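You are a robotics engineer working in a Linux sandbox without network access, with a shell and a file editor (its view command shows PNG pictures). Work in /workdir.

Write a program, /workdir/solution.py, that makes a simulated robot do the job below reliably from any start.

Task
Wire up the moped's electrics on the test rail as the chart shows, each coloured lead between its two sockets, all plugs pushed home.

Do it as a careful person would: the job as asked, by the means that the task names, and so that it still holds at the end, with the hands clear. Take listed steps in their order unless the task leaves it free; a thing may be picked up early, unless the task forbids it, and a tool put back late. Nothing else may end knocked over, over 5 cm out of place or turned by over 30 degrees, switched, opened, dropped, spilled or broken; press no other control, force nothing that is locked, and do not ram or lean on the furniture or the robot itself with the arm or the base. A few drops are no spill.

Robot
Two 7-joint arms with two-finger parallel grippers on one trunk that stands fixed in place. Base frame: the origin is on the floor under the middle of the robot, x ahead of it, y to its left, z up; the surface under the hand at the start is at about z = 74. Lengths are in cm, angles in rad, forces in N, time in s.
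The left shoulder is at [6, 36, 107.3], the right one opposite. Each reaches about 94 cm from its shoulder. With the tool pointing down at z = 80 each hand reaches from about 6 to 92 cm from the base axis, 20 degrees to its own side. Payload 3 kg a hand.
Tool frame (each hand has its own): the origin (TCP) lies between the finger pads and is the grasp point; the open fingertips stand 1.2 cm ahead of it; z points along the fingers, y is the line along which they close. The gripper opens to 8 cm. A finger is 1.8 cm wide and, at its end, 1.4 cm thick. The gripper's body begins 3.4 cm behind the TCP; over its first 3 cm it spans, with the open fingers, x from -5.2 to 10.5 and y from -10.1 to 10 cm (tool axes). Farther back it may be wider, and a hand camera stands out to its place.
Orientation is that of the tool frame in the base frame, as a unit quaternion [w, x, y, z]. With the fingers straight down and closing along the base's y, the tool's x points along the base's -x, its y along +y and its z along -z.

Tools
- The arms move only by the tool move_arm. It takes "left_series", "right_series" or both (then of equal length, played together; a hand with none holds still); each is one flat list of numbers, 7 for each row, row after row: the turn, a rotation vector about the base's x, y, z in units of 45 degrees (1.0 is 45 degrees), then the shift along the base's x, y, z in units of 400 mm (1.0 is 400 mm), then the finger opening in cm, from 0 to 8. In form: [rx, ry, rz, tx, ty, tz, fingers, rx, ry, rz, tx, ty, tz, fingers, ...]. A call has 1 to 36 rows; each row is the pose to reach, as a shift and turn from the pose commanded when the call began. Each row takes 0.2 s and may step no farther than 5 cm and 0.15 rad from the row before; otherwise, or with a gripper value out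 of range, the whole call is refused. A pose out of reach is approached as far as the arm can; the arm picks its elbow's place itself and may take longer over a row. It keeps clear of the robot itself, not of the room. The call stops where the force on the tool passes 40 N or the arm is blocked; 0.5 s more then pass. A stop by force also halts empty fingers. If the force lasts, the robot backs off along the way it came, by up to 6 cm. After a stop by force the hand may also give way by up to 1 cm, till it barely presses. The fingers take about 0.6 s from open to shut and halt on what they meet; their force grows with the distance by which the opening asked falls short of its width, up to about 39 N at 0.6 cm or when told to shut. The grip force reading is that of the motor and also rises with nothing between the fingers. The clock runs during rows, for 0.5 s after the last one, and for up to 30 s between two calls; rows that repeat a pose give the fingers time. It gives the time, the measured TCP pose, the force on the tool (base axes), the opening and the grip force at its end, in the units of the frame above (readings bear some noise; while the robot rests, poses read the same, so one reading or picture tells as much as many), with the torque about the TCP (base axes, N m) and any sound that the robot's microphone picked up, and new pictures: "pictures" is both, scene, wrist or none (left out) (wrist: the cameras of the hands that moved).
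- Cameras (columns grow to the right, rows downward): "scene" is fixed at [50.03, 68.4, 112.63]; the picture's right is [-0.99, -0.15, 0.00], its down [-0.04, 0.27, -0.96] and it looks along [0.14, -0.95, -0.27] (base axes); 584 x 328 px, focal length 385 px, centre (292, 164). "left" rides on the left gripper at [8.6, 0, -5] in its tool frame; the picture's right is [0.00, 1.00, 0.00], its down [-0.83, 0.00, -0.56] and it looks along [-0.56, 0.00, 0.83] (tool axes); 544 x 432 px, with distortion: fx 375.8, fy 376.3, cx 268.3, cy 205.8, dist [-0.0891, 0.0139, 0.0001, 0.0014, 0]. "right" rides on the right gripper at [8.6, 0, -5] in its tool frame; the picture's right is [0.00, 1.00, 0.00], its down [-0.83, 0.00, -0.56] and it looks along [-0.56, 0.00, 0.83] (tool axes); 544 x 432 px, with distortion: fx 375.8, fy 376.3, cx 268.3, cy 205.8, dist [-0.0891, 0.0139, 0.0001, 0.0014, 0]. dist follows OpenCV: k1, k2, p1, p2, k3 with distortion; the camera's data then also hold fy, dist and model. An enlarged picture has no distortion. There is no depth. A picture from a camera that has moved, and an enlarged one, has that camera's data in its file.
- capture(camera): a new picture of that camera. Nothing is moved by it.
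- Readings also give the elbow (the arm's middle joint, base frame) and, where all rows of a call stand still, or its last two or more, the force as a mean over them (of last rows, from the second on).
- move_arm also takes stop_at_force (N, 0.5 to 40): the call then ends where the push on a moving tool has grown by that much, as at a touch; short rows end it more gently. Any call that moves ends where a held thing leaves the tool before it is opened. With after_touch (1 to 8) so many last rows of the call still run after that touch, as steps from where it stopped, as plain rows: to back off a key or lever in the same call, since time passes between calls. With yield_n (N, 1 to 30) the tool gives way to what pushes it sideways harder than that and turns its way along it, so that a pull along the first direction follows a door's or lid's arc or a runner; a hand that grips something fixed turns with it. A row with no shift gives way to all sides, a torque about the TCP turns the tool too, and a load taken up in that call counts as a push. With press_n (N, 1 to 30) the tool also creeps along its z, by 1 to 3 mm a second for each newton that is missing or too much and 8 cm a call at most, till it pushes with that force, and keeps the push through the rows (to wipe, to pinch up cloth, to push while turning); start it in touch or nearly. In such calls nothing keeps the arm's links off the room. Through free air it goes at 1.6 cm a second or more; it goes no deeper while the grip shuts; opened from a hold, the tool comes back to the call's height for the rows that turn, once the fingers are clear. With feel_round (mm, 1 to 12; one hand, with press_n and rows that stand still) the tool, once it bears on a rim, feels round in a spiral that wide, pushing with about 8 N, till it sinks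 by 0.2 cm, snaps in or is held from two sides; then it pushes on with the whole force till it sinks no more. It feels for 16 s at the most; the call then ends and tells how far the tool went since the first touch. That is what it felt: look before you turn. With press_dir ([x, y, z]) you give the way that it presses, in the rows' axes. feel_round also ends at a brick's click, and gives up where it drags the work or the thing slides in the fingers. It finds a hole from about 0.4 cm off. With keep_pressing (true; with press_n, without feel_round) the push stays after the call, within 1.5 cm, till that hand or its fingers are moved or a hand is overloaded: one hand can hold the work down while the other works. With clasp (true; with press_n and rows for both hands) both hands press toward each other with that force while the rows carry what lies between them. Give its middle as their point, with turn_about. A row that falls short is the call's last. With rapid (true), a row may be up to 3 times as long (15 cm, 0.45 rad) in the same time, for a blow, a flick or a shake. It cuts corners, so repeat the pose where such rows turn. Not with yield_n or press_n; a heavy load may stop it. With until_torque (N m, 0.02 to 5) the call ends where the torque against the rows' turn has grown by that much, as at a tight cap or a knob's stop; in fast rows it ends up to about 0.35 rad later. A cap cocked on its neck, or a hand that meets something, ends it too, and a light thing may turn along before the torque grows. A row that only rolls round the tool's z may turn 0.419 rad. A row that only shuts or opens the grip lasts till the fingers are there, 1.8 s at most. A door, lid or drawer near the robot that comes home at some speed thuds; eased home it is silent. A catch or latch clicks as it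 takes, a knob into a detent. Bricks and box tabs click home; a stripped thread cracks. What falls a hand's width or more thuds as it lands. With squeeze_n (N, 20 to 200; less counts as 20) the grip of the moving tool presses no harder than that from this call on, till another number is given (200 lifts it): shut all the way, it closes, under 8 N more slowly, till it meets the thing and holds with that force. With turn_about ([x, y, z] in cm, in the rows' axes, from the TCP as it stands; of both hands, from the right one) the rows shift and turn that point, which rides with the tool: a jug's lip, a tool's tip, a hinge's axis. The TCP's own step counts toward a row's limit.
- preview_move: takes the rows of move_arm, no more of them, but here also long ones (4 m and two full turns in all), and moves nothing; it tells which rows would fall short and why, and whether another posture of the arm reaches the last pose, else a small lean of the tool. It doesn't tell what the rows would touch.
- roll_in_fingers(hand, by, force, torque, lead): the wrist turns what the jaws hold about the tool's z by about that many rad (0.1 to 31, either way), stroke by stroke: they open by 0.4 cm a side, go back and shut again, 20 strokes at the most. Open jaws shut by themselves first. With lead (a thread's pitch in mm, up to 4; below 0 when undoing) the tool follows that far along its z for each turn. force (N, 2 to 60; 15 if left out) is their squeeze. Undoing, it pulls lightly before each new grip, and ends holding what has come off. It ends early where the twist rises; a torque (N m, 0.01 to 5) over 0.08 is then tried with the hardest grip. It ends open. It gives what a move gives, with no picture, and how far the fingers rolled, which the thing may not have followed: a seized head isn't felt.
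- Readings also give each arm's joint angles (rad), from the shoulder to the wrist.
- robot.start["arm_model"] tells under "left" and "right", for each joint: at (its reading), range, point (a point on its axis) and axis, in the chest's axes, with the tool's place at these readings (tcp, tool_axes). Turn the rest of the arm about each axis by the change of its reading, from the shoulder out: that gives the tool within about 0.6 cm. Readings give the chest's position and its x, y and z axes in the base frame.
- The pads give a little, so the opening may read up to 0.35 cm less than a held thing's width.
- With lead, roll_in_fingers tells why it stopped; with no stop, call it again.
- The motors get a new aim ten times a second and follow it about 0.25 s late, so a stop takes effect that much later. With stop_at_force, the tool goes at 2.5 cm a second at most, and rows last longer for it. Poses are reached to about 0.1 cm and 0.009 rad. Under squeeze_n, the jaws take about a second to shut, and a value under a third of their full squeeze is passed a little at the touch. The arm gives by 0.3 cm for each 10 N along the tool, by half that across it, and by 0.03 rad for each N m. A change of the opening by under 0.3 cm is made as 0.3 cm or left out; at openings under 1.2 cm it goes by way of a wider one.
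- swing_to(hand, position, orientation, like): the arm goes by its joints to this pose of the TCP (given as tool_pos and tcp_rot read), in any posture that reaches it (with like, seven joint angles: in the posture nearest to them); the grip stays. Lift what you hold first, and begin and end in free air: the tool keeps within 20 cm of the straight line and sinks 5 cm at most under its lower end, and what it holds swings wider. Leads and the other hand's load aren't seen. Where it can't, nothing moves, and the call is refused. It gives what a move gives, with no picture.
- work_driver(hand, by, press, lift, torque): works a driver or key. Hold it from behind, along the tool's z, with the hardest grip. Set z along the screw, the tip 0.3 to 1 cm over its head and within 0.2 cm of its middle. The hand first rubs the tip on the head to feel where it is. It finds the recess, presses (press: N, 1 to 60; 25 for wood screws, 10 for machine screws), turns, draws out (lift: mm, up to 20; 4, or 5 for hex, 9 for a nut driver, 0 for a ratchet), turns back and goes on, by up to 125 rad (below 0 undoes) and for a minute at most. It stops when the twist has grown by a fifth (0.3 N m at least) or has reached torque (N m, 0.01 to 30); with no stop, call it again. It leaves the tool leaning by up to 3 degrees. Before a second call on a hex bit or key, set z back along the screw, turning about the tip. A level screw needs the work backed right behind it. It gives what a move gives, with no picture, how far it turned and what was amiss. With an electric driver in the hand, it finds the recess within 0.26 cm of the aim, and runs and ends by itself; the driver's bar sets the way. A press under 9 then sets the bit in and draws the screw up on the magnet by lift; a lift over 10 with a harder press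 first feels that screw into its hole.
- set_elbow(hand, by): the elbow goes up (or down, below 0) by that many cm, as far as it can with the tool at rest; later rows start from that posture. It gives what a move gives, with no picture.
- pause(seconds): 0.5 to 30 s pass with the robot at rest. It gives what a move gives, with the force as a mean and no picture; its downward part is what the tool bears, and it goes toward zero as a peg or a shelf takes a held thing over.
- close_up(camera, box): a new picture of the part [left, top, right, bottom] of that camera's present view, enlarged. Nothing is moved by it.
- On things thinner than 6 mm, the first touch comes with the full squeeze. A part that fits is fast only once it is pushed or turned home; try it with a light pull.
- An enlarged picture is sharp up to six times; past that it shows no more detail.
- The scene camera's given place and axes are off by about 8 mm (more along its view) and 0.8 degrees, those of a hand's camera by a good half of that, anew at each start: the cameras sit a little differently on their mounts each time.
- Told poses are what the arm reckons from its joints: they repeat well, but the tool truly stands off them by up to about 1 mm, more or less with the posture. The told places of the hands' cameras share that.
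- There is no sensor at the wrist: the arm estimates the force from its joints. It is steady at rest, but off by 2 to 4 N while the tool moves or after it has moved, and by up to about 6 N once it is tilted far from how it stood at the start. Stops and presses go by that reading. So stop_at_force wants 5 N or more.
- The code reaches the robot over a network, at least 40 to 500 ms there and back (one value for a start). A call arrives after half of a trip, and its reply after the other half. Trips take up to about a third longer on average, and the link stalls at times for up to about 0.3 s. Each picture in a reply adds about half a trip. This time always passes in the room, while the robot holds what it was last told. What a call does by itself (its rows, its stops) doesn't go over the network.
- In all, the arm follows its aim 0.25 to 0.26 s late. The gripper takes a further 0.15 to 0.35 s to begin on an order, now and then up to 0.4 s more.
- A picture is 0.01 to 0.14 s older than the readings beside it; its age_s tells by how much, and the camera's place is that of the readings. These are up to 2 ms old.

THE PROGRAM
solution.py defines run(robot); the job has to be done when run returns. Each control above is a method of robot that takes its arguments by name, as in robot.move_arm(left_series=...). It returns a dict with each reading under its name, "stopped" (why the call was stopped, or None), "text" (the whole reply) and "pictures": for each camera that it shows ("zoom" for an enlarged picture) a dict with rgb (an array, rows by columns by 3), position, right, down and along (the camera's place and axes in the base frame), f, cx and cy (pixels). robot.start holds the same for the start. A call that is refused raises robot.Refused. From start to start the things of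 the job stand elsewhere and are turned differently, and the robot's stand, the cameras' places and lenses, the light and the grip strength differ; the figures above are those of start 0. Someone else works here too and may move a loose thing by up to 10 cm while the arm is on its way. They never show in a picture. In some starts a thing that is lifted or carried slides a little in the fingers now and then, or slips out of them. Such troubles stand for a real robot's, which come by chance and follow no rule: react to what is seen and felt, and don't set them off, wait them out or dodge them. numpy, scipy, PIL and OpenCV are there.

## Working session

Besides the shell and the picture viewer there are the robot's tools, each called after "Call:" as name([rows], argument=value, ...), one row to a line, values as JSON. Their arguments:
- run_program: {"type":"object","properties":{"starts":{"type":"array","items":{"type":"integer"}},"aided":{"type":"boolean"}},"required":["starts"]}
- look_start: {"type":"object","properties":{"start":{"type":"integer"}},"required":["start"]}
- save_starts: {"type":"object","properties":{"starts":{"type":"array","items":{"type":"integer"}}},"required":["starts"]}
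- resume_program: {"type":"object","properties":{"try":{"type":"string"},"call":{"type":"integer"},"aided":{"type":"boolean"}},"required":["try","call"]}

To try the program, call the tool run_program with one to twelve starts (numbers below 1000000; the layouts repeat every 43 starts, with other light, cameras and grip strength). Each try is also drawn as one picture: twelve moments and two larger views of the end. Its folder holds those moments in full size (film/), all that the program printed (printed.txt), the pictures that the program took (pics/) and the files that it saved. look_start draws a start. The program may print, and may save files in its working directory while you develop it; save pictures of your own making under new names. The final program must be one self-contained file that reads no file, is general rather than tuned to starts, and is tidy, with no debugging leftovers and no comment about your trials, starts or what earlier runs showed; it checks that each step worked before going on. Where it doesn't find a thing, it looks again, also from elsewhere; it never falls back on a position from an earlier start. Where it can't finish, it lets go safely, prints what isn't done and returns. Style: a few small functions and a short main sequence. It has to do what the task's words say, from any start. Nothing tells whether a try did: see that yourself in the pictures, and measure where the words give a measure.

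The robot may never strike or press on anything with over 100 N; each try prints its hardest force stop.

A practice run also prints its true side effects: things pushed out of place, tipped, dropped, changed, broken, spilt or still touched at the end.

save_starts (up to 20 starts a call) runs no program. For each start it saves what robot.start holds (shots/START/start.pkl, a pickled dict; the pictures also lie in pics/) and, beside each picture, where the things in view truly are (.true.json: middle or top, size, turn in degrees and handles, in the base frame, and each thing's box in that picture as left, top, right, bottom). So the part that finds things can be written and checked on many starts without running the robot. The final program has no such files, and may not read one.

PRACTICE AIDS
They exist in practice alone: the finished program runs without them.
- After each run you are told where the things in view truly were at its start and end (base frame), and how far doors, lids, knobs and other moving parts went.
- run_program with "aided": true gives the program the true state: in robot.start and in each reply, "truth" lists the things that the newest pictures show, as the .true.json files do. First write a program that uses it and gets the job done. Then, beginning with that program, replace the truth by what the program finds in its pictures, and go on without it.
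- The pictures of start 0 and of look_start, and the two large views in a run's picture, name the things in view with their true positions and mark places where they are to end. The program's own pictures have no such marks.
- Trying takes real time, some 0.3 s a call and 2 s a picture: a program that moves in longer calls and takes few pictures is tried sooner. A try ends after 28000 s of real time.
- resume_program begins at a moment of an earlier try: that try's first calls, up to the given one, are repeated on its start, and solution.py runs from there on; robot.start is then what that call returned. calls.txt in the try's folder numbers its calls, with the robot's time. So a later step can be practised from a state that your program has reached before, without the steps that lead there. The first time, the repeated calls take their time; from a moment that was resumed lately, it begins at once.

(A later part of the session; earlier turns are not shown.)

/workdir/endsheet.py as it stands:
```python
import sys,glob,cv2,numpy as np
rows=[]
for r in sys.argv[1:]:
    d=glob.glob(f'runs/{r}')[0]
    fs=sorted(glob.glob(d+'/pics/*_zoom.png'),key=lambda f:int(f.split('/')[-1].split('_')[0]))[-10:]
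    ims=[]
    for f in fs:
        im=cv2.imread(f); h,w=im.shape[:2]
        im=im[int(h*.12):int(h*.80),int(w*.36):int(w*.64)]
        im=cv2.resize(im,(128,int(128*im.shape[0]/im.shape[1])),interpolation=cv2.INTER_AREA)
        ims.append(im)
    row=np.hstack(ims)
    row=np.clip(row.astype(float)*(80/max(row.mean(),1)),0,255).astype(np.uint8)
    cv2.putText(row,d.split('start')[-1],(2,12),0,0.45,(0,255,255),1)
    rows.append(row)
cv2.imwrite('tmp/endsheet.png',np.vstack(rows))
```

View /workdir/tmp/endsheet.png

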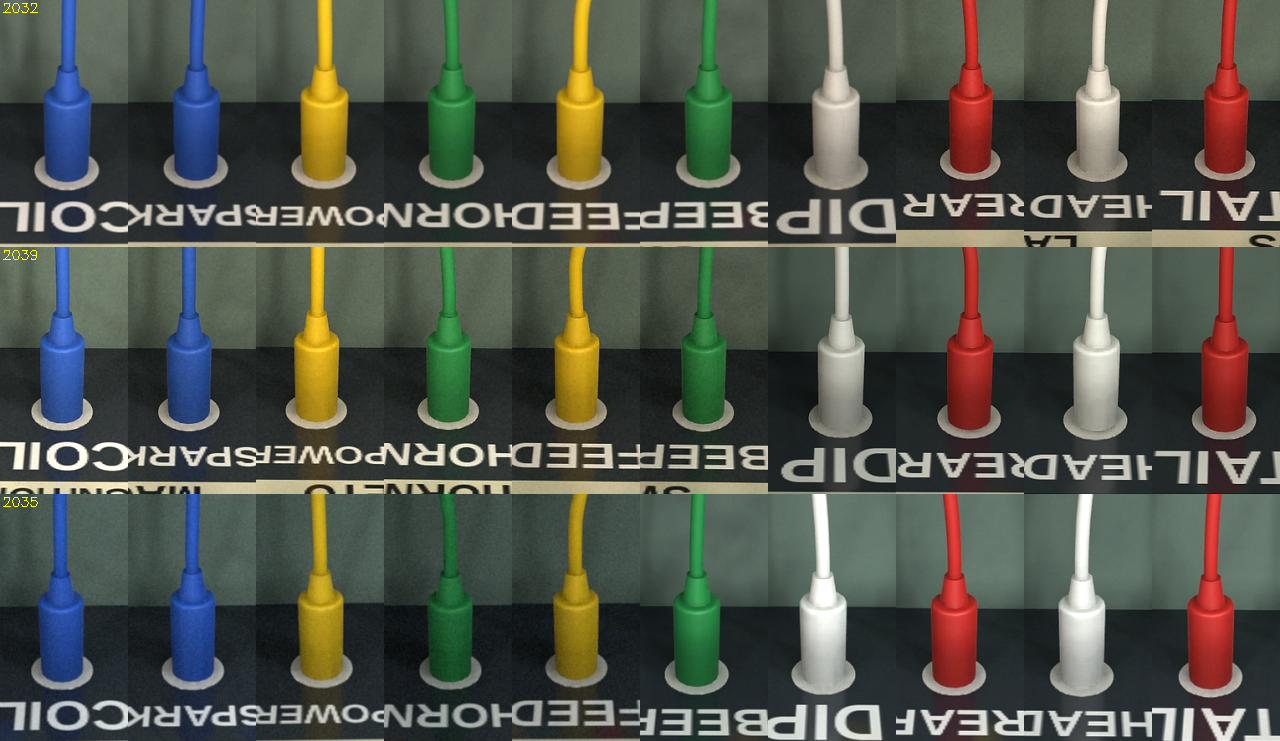

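Call:
run_program(starts=[43021,43022,43023,43025,43027,43030,43033,43035,43038,43002,43003,43006])

```text
start 43021: the program ran to its end; ended at 961 s after 658 calls; force stops 0; side effects: none; picture: runs/039_start43021/film.png
truly, at the start (base frame, cm): blue lead middle [57.8, 30.0, 74.3]; blue plug middle [66.2, 37.2, 74.6], turned -62.0 degrees; blue plug middle [68.4, 33.0, 74.6], turned -62.0 degrees; yellow lead middle [55.0, 0.7, 74.4]; yellow plug middle [66.1, 0.7, 74.6], turned -101.0 degrees; yellow plug middle [64.9, -4.0, 74.6], turned -103.0 degrees; green lead middle [51.3, 20.9, 74.3]; green plug middle [62.3, 21.6, 74.6], turned -99.0 degrees; green plug middle [61.6, 16.9, 74.6], turned -99.0 degrees; white lead middle [57.1, -10.6, 74.3]; white plug middle [68.1, -9.1, 74.6], turned -95.0 degrees; white plug middle [67.7, -13.9, 74.6], turned -95.0 degrees; red lead middle [60.8, 5.6, 74.3]; red plug middle [68.5, 13.4, 74.6], turned -58.0 degrees; red plug middle [71.1, 9.4, 74.6], turned -57.0 degrees; new bush middle [54.5, 58.0, 75.2], turned -90.0 degrees
truly, at the end (base frame, cm): blue lead middle [62.9, 30.5, 76.1]; blue plug middle [73.4, 33.4, 78.0], turned -90.0 degrees; blue plug middle [73.4, 28.2, 78.0], turned -90.0 degrees; yellow lead middle [63.1, 18.5, 76.0]; yellow plug middle [73.4, 23.0, 78.0], turned -90.0 degrees; yellow plug middle [73.4, 12.6, 78.0], turned -90.0 degrees; green lead middle [63.0, 12.5, 76.0]; green plug middle [73.4, 17.8, 78.0], turned -90.0 degrees; green plug middle [73.4, 7.4, 78.0], turned -90.0 degrees; white lead middle [63.0, -2.9, 76.1]; white plug middle [73.4, 2.2, 78.0], turned -90.0 degrees; white plug middle [73.4, -8.2, 78.0], turned -90.0 degrees; red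 lead middle [63.1, -7.9, 76.1]; red plug middle [73.4, -3.0, 78.0], turned -90.0 degrees; red plug middle [73.4, -13.4, 78.0], turned -90.0 degrees; new bush middle [54.5, 58.0, 75.2], turned -90.0 degrees
Setback: the yellow plug did not go into POWER
All ten plugs are home.

start 43022: the program ran to its end; ended at 864 s after 575 calls; force stops 0; side effects: none; picture: runs/039_start43022/film.png
truly, at the start (base frame, cm): blue lead middle [47.0, 7.6, 74.3]; blue plug middle [57.7, 10.4, 74.6], turned -88.0 degrees; blue plug middle [57.9, 5.5, 74.7], turned -88.0 degrees; yellow lead middle [59.0, -17.4, 74.3]; yellow plug middle [69.4, -13.7, 74.6], turned -83.0 degrees; yellow plug middle [69.9, -18.5, 74.6], turned -83.0 degrees; green lead middle [56.5, 4.6, 74.3]; green plug middle [65.8, 6.9, 74.6], turned -80.0 degrees; green plug middle [66.6, 2.2, 74.6], turned -80.0 degrees; white lead middle [48.5, -22.3, 74.3]; white plug middle [59.6, -21.8, 74.7], turned -101.0 degrees; white plug middle [58.7, -26.6, 74.6], turned -100.0 degrees; red lead middle [57.8, -8.7, 74.3]; red plug middle [68.1, -4.6, 74.6], turned -81.0 degrees; red plug middle [68.8, -9.4, 74.6], turned -81.0 degrees; new bush middle [60.5, 43.0, 75.2], turned -90.0 degrees
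truly, at the end (base frame, cm): blue lead middle [63.0, 16.8, 76.1]; blue plug middle [73.4, 18.4, 78.0], turned -90.0 degrees; blue plug middle [73.4, 13.2, 78.0], turned -90.0 degrees; yellow lead middle [63.1, 2.9, 76.1]; yellow plug middle [73.4, 8.0, 78.0], turned -90.0 degrees; yellow plug middle [73.4, -2.4, 78.0], turned -90.0 degrees; green lead middle [64.0, -1.0, 75.9]; green plug middle [73.4, 2.8, 78.0], turned -90.0 degrees; green plug middle [73.5, -7.6, 78.0], turned -90.0 degrees; white lead middle [63.1, -17.7, 76.0]; white plug middle [73.5, -12.8, 78.0], turned -90.0 degrees; white plug middle [73.5, -23.2, 78.0], turned -90.0 degrees; red lead middle [63.1, -23.9, 76.1]; red plug middle [73.5, -18.0, 78.0], turned -90.0 degrees; red plug middle [73.5, -28.4, 78.0], turned -90.0 degrees; new bush middle [54.5, 43.0, 75.2], turned -90.0 degrees
All ten plugs are home.

start 43023: the program ran to its end; ended at 900 s after 573 calls; force stops 1, the hardest at 44 N; side effects: none; picture: runs/039_start43023/film.png
truly, at the start (base frame, cm): blue lead middle [58.9, 7.1, 74.3]; blue plug middle [68.6, 12.5, 74.6], turned -74.0 degrees; blue plug middle [69.9, 7.9, 74.6], turned -74.0 degrees; yellow lead middle [64.7, -23.2, 74.4]; yellow plug middle [75.7, -19.1, 74.7], turned -78.0 degrees; yellow plug middle [74.9, -23.5, 74.7], turned -79.0 degrees; green lead middle [59.9, -0.2, 74.3]; green plug middle [70.2, 3.9, 74.6], turned -81.0 degrees; green plug middle [70.9, -0.8, 74.6], turned -81.0 degrees; white lead middle [64.6, -30.0, 74.4]; white plug middle [75.6, -30.3, 74.6], turned -103.0 degrees; white plug middle [74.6, -35.0, 74.6], turned -105.0 degrees; red lead middle [65.2, -15.4, 74.3]; red plug middle [74.5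, -9.4, 74.6], turned -70.0 degrees; red plug middle [76.1, -13.9, 74.6], turned -70.0 degrees; new bush middle [65.5, 38.0, 75.2], turned -90.0 degrees
truly, at the end (base frame, cm): blue lead middle [68.0, 11.7, 76.1]; blue plug middle [78.4, 13.4, 78.0], turned -90.0 degrees; blue plug middle [78.4, 8.2, 78.0], turned -90.0 degrees; yellow lead middle [68.1, -2.5, 76.1]; yellow plug middle [78.4, 3.0, 78.0], turned -90.0 degrees; yellow plug middle [78.4, -7.4, 78.0], turned -90.0 degrees; green lead middle [68.0, -7.6, 76.1]; green plug middle [78.4, -2.2, 78.0], turned -90.0 degrees; green plug middle [78.5, -12.6, 78.0], turned -90.0 degrees; white lead middle [68.1, -22.6, 76.0]; white plug middle [78.5, -17.8, 78.0], turned -90.0 degrees; white plug middle [78.5, -28.2, 78.0], turned -90.0 degrees; red lead middle [68.1, -28.9, 76.0]; red plug middle [78.5, -23.0, 78.0], turned -90.0 degrees; red plug middle [78.5, -33.4, 78.0], turned -90.0 degrees; new bush middle [59.5, 44.0, 75.2], turned -90.0 degrees
All ten plugs are home.

start 43025: the program ran to its end; ended at 992 s after 606 calls; force stops 0; side effects: none; picture: runs/039_start43025/film.png
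truly, at the start (base frame, cm): blue lead middle [59.2, 13.9, 74.3]; blue plug middle [70.2, 13.3, 74.6], turned -105.0 degrees; blue plug middle [69.0, 8.7, 74.6], turned -105.0 degrees; yellow lead middle [52.1, -13.4, 74.4]; yellow plug middle [63.0, -10.7, 74.6], turned -89.0 degrees; yellow plug middle [62.8, -15.6, 74.7], turned -87.0 degrees; green lead middle [50.8, -0.7, 74.3]; green plug middle [61.8, 0.5, 74.6], turned -97.0 degrees; green plug middle [61.2, -4.2, 74.6], turned -96.0 degrees; white lead middle [46.2, -23.1, 74.3]; white plug middle [57.0, -20.6, 74.6], turned -89.0 degrees; white plug middle [57.0, -25.4, 74.6], turned -89.0 degrees; red lead middle [61.3, -15.4, 74.3]; red plug middle [71.9, -12.4, 74.6], turned -87.0 degrees; red plug middle [72.2, -17.2, 74.6], turned -87.0 degrees; new bush middle [60.5, 38.0, 75.2], turned -90.0 degrees
truly, at the end (base frame, cm): blue lead middle [62.9, 10.6, 76.1]; blue plug middle [73.4, 13.4, 78.0], turned -90.0 degrees; blue plug middle [73.4, 8.2, 78.0], turned -90.0 degrees; yellow lead middle [63.1, -1.6, 76.0]; yellow plug middle [73.4, 3.0, 78.0], turned -90.0 degrees; yellow plug middle [73.4, -7.4, 78.0], turned -90.0 degrees; green lead middle [63.1, -6.7, 76.0]; green plug middle [73.4, -2.2, 78.0], turned -90.0 degrees; green plug middle [73.5, -12.6, 78.0], turned -90.0 degrees; white lead middle [63.1, -22.7, 76.0]; white plug middle [73.5, -17.8, 78.0], turned -90.0 degrees; white plug middle [73.4, -28.2, 78.0], turned -90.0 degrees; red lead middle [63.1, -28.8, 76.0]; red plug middle [73.5, -23.0, 78.0], turned -90.0 degrees; red plug middle [73.4, -33.4, 78.0], turned -90.0 degrees; new bush middle [54.5, 44.0, 75.2], turned -90.0 degrees
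All ten plugs are home.

start 43027: the program ran to its end; ended at 770 s after 517 calls; force stops 1, the hardest at 41 N; side effects: none; picture: runs/039_start43027/film.png
truly, at the start (base frame, cm): blue lead middle [58.5, 15.0, 74.3]; blue plug middle [68.5, 19.6, 74.6], turned -81.0 degrees; blue plug middle [69.6, 14.9, 74.6], turned -78.0 degrees; yellow lead middle [57.7, -13.4, 74.3]; yellow plug middle [68.7, -11.2, 74.6], turned -96.0 degrees; yellow plug middle [68.2, -16.0, 74.6], turned -96.0 degrees; green lead middle [56.6, 13.7, 74.5]; green plug middle [66.9, 10.1, 74.7], turned -121.0 degrees; green plug middle [64.7, 6.0, 74.6], turned -123.0 degrees; white lead middle [50.9, -17.4, 74.3]; white plug middle [61.7, -15.0, 74.6], turned -90.0 degrees; white plug middle [61.7, -19.8, 74.6], turned -90.0 degrees; red lead middle [57.7, -2.8, 74.3]; red plug middle [68.7, -1.6, 74.6], turned -97.0 degrees; red plug middle [68.2, -6.4, 74.6], turned -97.0 degrees; new bush middle [60.5, 43.0, 75.2], turned -90.0 degrees
truly, at the end (base frame, cm): blue lead middle [62.9, 15.5, 76.1]; blue plug middle [73.4, 18.4, 78.0], turned -90.0 degrees; blue plug middle [73.4, 13.2, 78.0], turned -90.0 degrees; yellow lead middle [63.1, 2.4, 76.1]; yellow plug middle [73.4, 8.0, 78.0], turned -90.0 degrees; green lead middle [63.0, -2.4, 76.1]; green plug middle [73.4, 2.8, 78.0], turned -90.0 degrees; green plug middle [73.5, -7.6, 78.0], turned -90.0 degrees; white lead middle [63.0, -18.1, 76.0]; white plug middle [73.5, -12.8, 78.0], turned -90.0 degrees; white plug middle [73.4, -23.2, 78.0], turned -90.0 degrees; red lead middle [63.1, -23.6, 76.1]; red plug middle [73.5, -18.0, 78.0], turned -90.0 degrees; red plug middle [73.5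, -28.4, 78.0], turned -90.0 degrees; new bush middle [54.5, 43.0, 75.2], turned -90.0 degrees; new bush middle [60.5, 43.0, 75.2], turned -90.0 degrees
All ten plugs are home.

start 43030: the program ran to its end; ended at 919 s after 580 calls; force stops 0; side effects: none; picture: runs/039_start43030/film.png
truly, at the start (base frame, cm): blue lead middle [60.7, 24.2, 74.3]; blue plug middle [71.0, 28.3, 74.6], turned -81.0 degrees; blue plug middle [71.7, 23.5, 74.6], turned -81.0 degrees; yellow lead middle [60.8, -5.0, 74.3]; yellow plug middle [71.6, -7.1, 74.6], turned -113.0 degrees; yellow plug middle [69.7, -11.5, 74.6], turned -113.0 degrees; green lead middle [51.7, 5.2, 74.3]; green plug middle [62.1, 9.1, 74.6], turned -82.0 degrees; green plug middle [62.7, 4.4, 74.6], turned -82.0 degrees; white lead middle [49.3, -13.5, 74.3]; white plug middle [60.1, -11.3, 74.6], turned -91.0 degrees; white plug middle [60.0, -16.1, 74.6], turned -91.0 degrees; red lead middle [61.4, 2.8, 74.4]; red plug middle [72.0, 5.6, 74.6], turned -126.0 degrees; red plug middle [69.2, 1.7, 74.6], turned -126.0 degrees; wiring chart middle [92.2, -5.8, 95.8], turned -100.0 degrees
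truly, at the end (base frame, cm): blue lead middle [63.0, 21.5, 76.1]; blue plug middle [73.4, 23.4, 78.0], turned -90.0 degrees; blue plug middle [73.4, 18.2, 78.0], turned -90.0 degrees; yellow lead middle [63.1, 8.6, 76.1]; yellow plug middle [73.4, 13.0, 78.0], turned -90.0 degrees; yellow plug middle [73.4, 2.6, 78.0], turned -90.0 degrees; green lead middle [63.0, 2.5, 76.0]; green plug middle [73.4, 7.8, 78.0], turned -90.0 degrees; green plug middle [73.4, -2.6, 78.0], turned -90.0 degrees; white lead middle [63.1, -13.0, 76.0]; white plug middle [73.4, -7.8, 78.0], turned -90.0 degrees; white plug middle [73.5, -18.2, 78.0], turned -90.0 degrees; red lead middle [64.0, -20.9, 76.2]; red plug middle [73.4, -13.0, 78.0], turned -90.0 degrees; red plug middle [73.5, -23.4, 78.0], turned -90.0 degrees; new bush middle [54.5, 48.0, 75.2], turned -90.0 degrees
All ten plugs are home.

start 43033: the program ran to its end; ended at 1048 s after 655 calls; force stops 0; side effects: none; picture: runs/039_start43033/film.png
truly, at the start (base frame, cm): blue lead middle [63.9, 14.0, 74.4]; blue plug middle [74.1, 18.3, 74.6], turned -79.0 degrees; blue plug middle [74.9, 13.6, 74.6], turned -80.0 degrees; yellow lead middle [66.4, -11.5, 74.3]; yellow plug middle [76.9, -15.0, 74.6], turned -121.0 degrees; yellow plug middle [74.4, -19.1, 74.6], turned -121.0 degrees; green lead middle [59.0, 10.0, 74.3]; green plug middle [69.9, 8.4, 74.7], turned -110.0 degrees; green plug middle [68.2, 3.9, 74.6], turned -111.0 degrees; white lead middle [65.3, -23.9, 74.3]; white plug middle [76.2, -25.6, 74.6], turned -112.0 degrees; white plug middle [74.4, -30.1, 74.6], turned -112.0 degrees; red lead middle [64.6, 1.2, 74.3]; red plug middle [75.9, 1.9, 74.6], turned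 -105.0 degrees; red plug middle [74.6, -2.7, 74.6], turned -105.0 degrees; new bush middle [59.5, 43.0, 75.2], turned -90.0 degrees
truly, at the end (base frame, cm): blue lead middle [68.4, 14.9, 76.1]; blue plug middle [78.4, 13.2, 78.0], turned -90.0 degrees; blue plug middle [78.4, 18.4, 78.0], turned -90.0 degrees; yellow lead middle [68.1, 2.5, 76.0]; yellow plug middle [78.4, 8.0, 78.0], turned -90.0 degrees; yellow plug middle [78.4, -2.4, 78.0], turned -90.0 degrees; green lead middle [68.1, -2.1, 75.9]; green plug middle [78.4, 2.8, 78.0], turned -90.0 degrees; green plug middle [78.4, -7.6, 78.0], turned -90.0 degrees; white lead middle [68.0, -18.0, 76.1]; white plug middle [78.4, -12.8, 78.0], turned -90.0 degrees; white plug middle [78.4, -23.2, 78.0], turned -90.0 degrees; red lead middle [68.1, -24.1, 76.1]; red plug middle [78.4, -18.0, 78.0], turned -90.0 degrees; red plug middle [78.4, -28.4, 78.0], turned -90.0 degrees; new bush middle [59.5, 43.0, 75.2], turned -90.0 degrees
All ten plugs are home.

start 43035: the program ran to its end; ended at 997 s after 602 calls; force stops 1, the hardest at 40 N; side effects: none; picture: runs/039_start43035/film.png
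truly, at the start (base frame, cm): blue lead middle [50.8, 23.4, 74.3]; blue plug middle [61.1, 27.3, 74.6], turned -82.0 degrees; blue plug middle [61.8, 22.6, 74.6], turned -82.0 degrees; yellow lead middle [54.6, -5.8, 74.3]; yellow plug middle [65.2, -2.8, 74.6], turned -87.0 degrees; yellow plug middle [65.5, -7.6, 74.6], turned -87.0 degrees; green lead middle [59.3, 14.7, 74.4]; green plug middle [70.7, 16.7, 74.6], turned -88.0 degrees; green plug middle [69.4, 13.2, 74.6], turned -84.0 degrees; white lead middle [58.8, -14.8, 74.3]; white plug middle [69.7, -12.9, 74.6], turned -93.0 degrees; white plug middle [69.5, -17.7, 74.6], turned -93.0 degrees; red lead middle [56.5, 9.0, 74.4]; red plug middle [67.2, 6.5, 74.6], turned -110.0 degrees; red plug middle [65.3, 2.6, 74.6], turned -116.0 degrees; new bush middle [54.5, 53.0, 75.2], turned -90.0 degrees
truly, at the end (base frame, cm): blue lead middle [62.9, 26.2, 76.1]; blue plug middle [73.4, 28.4, 78.0], turned -90.0 degrees; blue plug middle [73.4, 23.2, 78.0], turned -90.0 degrees; yellow lead middle [63.1, 13.4, 76.0]; yellow plug middle [73.4, 18.0, 78.0], turned -90.0 degrees; yellow plug middle [73.4, 7.6, 78.0], turned -90.0 degrees; green lead middle [63.0, 7.6, 76.1]; green plug middle [73.4, 12.8, 78.0], turned -90.0 degrees; green plug middle [73.4, 2.4, 78.0], turned -90.0 degrees; white lead middle [63.0, -7.9, 76.0]; white plug middle [73.4, -2.8, 78.0], turned -90.0 degrees; white plug middle [73.4, -13.2, 78.0], turned -90.0 degrees; red lead middle [63.1, -13.8, 76.1]; red plug middle [73.4, -8.0, 78.0], turned -90.0 degrees; red plug middle [73.4, -18.4, 78.0], turned -90.0 degrees; new bush middle [54.5, 53.0, 75.2], turned -90.0 degrees
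All ten plugs are home.

start 43038: the program ran to its end; ended at 902 s after 610 calls; force stops 0; side effects: none; picture: runs/039_start43038/film.png
truly, at the start (base frame, cm): blue lead middle [54.8, 24.2, 74.3]; blue plug middle [65.8, 23.1, 74.6], turned -108.0 degrees; blue plug middle [64.3, 18.5, 74.6], turned -108.0 degrees; yellow lead middle [60.7, -9.7, 74.5]; yellow plug middle [71.5, -7.0, 74.6], turned -88.0 degrees; yellow plug middle [71.4, -11.9, 74.6], turned -88.0 degrees; green lead middle [55.9, 15.4, 74.3]; green plug middle [66.1, 11.0, 74.6], turned -126.0 degrees; green plug middle [63.3, 7.2, 74.6], turned -126.0 degrees; white lead middle [52.3, -19.1, 74.3]; white plug middle [63.1, -16.8, 74.6], turned -91.0 degrees; white plug middle [63.1, -21.6, 74.6], turned -91.0 degrees; red lead middle [58.8, -6.1, 74.3]; red plug middle [66.5, 1.2, 74.6], turned -62.0 degrees; red plug middle [69.2, -1.6, 74.6], turned -56.0 degrees; new bush middle [60.5, 48.0, 75.2], turned -90.0 degrees
truly, at the end (base frame, cm): blue lead middle [62.9, 20.5, 76.1]; blue plug middle [73.4, 23.4, 78.0], turned -90.0 degrees; blue plug middle [73.4, 18.2, 78.0], turned -90.0 degrees; yellow lead middle [63.1, 7.6, 76.0]; yellow plug middle [73.4, 13.0, 78.0], turned -90.0 degrees; yellow plug middle [73.4, 2.6, 78.0], turned -90.0 degrees; green lead middle [63.0, 2.5, 76.1]; green plug middle [73.4, 7.8, 78.0], turned -90.0 degrees; green plug middle [73.4, -2.6, 78.0], turned -90.0 degrees; white lead middle [63.3, -11.9, 76.1]; white plug middle [73.4, -7.8, 78.0], turned -90.0 degrees; white plug middle [73.4, -18.2, 78.0], turned -90.0 degrees; red lead middle [63.1, -18.7, 76.1]; red plug middle [73.4, -13.0, 78.0], turned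 -90.0 degrees; red plug middle [73.4, -23.4, 78.0], turned -90.0 degrees; new bush middle [54.5, 48.0, 75.2], turned -90.0 degrees
Setback: the white plug sits badly in the fingers
All ten plugs are home.

start 43002: the program ran to its end; ended at 1028 s after 548 calls; force stops 0; side effects: none; picture: runs/039_start43002/film.png
truly, at the start (base frame, cm): blue lead middle [54.4, 24.1, 74.3]; blue plug middle [65.2, 26.3, 74.6], turned -91.0 degrees; blue plug middle [65.1, 21.5, 74.6], turned -91.0 degrees; yellow lead middle [55.7, -15.7, 74.5]; yellow plug middle [64.5, -8.9, 74.6], turned -64.0 degrees; yellow plug middle [66.4, -13.3, 74.6], turned -65.0 degrees; green lead middle [51.9, 2.3, 74.3]; green plug middle [60.1, 9.7, 74.6], turned -60.0 degrees; green plug middle [62.5, 5.6, 74.6], turned -60.0 degrees; white lead middle [53.6, -17.7, 74.4]; white plug middle [65.1, -19.2, 74.7], turned -107.0 degrees; white plug middle [62.4, -23.4, 74.6], turned -108.0 degrees; red lead middle [60.8, -10.6, 74.3]; red plug middle [69.8, -4.2, 74.6], turned -67.0 degrees; red plug middle [71.7, -8.7, 74.6], turned -68.0 degrees; wiring chart middle [89.2, 7.3, 95.8], turned -90.0 degrees
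truly, at the end (base frame, cm): blue lead middle [62.9, 20.5, 76.1]; blue plug middle [73.4, 23.4, 78.0], turned -90.0 degrees; blue plug middle [73.4, 18.2, 78.0], turned -90.0 degrees; yellow lead middle [63.1, 8.4, 76.0]; yellow plug middle [73.4, 13.0, 78.0], turned -90.0 degrees; yellow plug middle [73.4, 2.6, 78.0], turned -90.0 degrees; green lead middle [63.0, 2.4, 76.0]; green plug middle [73.4, 7.8, 78.0], turned -90.0 degrees; green plug middle [73.4, -2.6, 78.0], turned -90.0 degrees; white lead middle [67.0, -8.8, 76.3]; white plug middle [73.4, -18.2, 78.0], turned -90.0 degrees; white plug middle [73.4, -7.8, 78.0], turned -90.0 degrees; red lead middle [63.1, -18.3, 75.9]; red plug middle [73.4, -13.0, 78.0], turned -90.0 degrees; red plug middle [73.4, -23.4, 78.0], turned -90.0 degrees; new bush middle [54.5, 48.0, 75.2], turned -90.0 degrees
All ten plugs are home.

start 43003: the program ran to its end; ended at 1860 s after 1171 calls; force stops 2, the hardest at 52 N; side effects: none; picture: runs/039_start43003/film.png
truly, at the start (base frame, cm): blue lead middle [61.1, 20.3, 74.4]; blue plug middle [71.3, 24.8, 74.6], turned -78.0 degrees; blue plug middle [72.2, 20.2, 74.6], turned -79.0 degrees; yellow lead middle [54.4, -5.7, 74.4]; yellow plug middle [65.3, -8.2, 74.6], turned -110.0 degrees; yellow plug middle [63.2, -11.9, 74.6], turned -117.0 degrees; green lead middle [57.0, 14.7, 74.4]; green plug middle [67.8, 13.0, 74.6], turned -109.0 degrees; green plug middle [66.3, 8.6, 74.6], turned -112.0 degrees; white lead middle [53.7, -18.2, 74.3]; white plug middle [64.4, -20.9, 74.6], turned -117.0 degrees; white plug middle [62.3, -25.1, 74.6], turned -117.0 degrees; red lead middle [61.1, -7.6, 74.3]; red plug middle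 [72.1, -8.1, 74.6], turned -106.0 degrees; red plug middle [70.9, -12.8, 74.6], turned -105.0 degrees; wiring chart middle [91.1, 0.3, 95.8], turned -88.0 degrees
truly, at the end (base frame, cm): blue lead middle [63.1, 19.4, 76.0]; blue plug middle [73.4, 23.4, 78.0], turned -90.0 degrees; blue plug middle [73.4, 18.2, 78.0], turned -90.0 degrees; yellow lead middle [65.5, 6.7, 77.0]; yellow plug middle [73.4, 13.0, 78.0], turned 90.0 degrees; yellow plug middle [73.4, 2.6, 78.0], turned 92.0 degrees; green lead middle [63.1, 2.2, 75.8]; green plug middle [73.4, 7.8, 78.0], turned -90.0 degrees; green plug middle [73.4, -2.6, 78.0], turned -90.0 degrees; white lead middle [63.1, -13.3, 76.0]; white plug middle [73.4, -7.8, 78.0], turned -90.0 degrees; white plug middle [73.4, -18.2, 78.0], turned -90.0 degrees; red lead middle [63.5, -19.8, 76.1]; red plug middle [73.5, -13.0, 78.0], turned -90.0 degrees; red plug middle [73.5, -23.4, 78.0], turned -90.0 degrees; new bush middle [54.5, 48.0, 75.2], turned -90.0 degrees
Setback: the fingers shut to 1.06 cm, which is not what they came for
Setback: the right hand did not get to its place (stopped in row 1 (right hand): the force on the tool changed by as much as was asked; the commanded pose now lies on the row's line, as far along as the tool got)
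Setback: the right hand did not get to its place (stopped in row 1 (right hand): the force on the tool changed by as much as was asked; the commanded pose now lies on the row's line, as far along as the tool got)
Setback: the right hand did not get to its place (stopped in row 1 (right hand): the force on the tool changed by as much as was asked; the commanded pose now lies on the row's line, as far along as the tool got)
Setback: the fingers came down on something
Setback: the right hand did not get to its place (stopped in row 2 (right hand): the force on the tool changed by as much as was asked; the commanded pose now lies on the row's line, as far along as the tool got)
Setback: the fingers came down on something
Setback: the red lead is not where it was
Setback: the fingers shut to 0.00 cm, which is not what they came for
Setback: the red plug did not go into REAR
All ten plugs are home.

start 43006: the program ran to its end; ended at 995 s after 664 calls; force stops 0; side effects: none; picture: runs/039_start43006/film.png
truly, at the start (base frame, cm): blue lead middle [64.2, 26.1, 74.3]; blue plug middle [75.3, 25.5, 74.6], turned -105.0 degrees; blue plug middle [74.0, 20.9, 74.6], turned -105.0 degrees; yellow lead middle [63.3, -11.4, 74.3]; yellow plug middle [74.3, -10.4, 74.6], turned -97.0 degrees; yellow plug middle [73.7, -15.2, 74.6], turned -97.0 degrees; green lead middle [57.3, 13.6, 74.3]; green plug middle [68.3, 12.0, 74.6], turned -111.0 degrees; green plug middle [66.5, 7.5, 74.6], turned -111.0 degrees; white lead middle [54.8, -23.7, 74.3]; white plug middle [64.5, -18.5, 74.6], turned -74.0 degrees; white plug middle [65.8, -23.1, 74.6], turned -74.0 degrees; red lead middle [66.1, 14.5, 74.4]; red plug middle [77.0, 12.7, 74.6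], turned -112.0 degrees; red plug middle [75.2, 8.2, 74.6], turned -112.0 degrees; new bush middle [59.5, 48.0, 75.2], turned -90.0 degrees
truly, at the end (base frame, cm): blue lead middle [67.9, 20.5, 76.1]; blue plug middle [78.4, 23.4, 78.0], turned -90.0 degrees; blue plug middle [78.4, 18.2, 78.0], turned -90.0 degrees; yellow lead middle [68.0, 8.0, 76.1]; yellow plug middle [78.4, 13.0, 78.0], turned -90.0 degrees; yellow plug middle [78.4, 2.6, 78.0], turned -90.0 degrees; green lead middle [68.1, 2.6, 76.0]; green plug middle [78.4, 7.8, 78.0], turned -90.0 degrees; green plug middle [78.4, -2.6, 78.0], turned -90.0 degrees; white lead middle [68.0, -12.8, 76.1]; white plug middle [78.4, -7.8, 78.0], turned -90.0 degrees; white plug middle [78.4, -18.2, 78.0], turned -90.0 degrees; red lead middle [68.0, -18.6, 76.4]; red plug middle [78.4, -23.4, 78.0], turned 90.0 degrees; red plug middle [78.4, -13.0, 78.0], turned 90.0 degrees; new bush middle [59.5, 48.0, 75.2], turned -90.0 degrees
Setback: the red plug is not where it was
Setback: the red plug is not where it was
All ten plugs are home.
```

```bash
cd /workdir && md5sum solution.py old/final_candidate_6.py && wc solution.py && python3 endsheet.py 039_start43027 039_start43003 039_start43006 && ls -la tmp/endsheet.png
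```

```text
0d3bff78bd9e38361ec4286c5b85a348  solution.py
0d3bff78bd9e38361ec4286c5b85a348  old/final_candidate_6.py
 1052  6667 54293 solution.py
-rw-r--r-- 1 agent agent 1369446 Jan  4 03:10 tmp/endsheet.png
```

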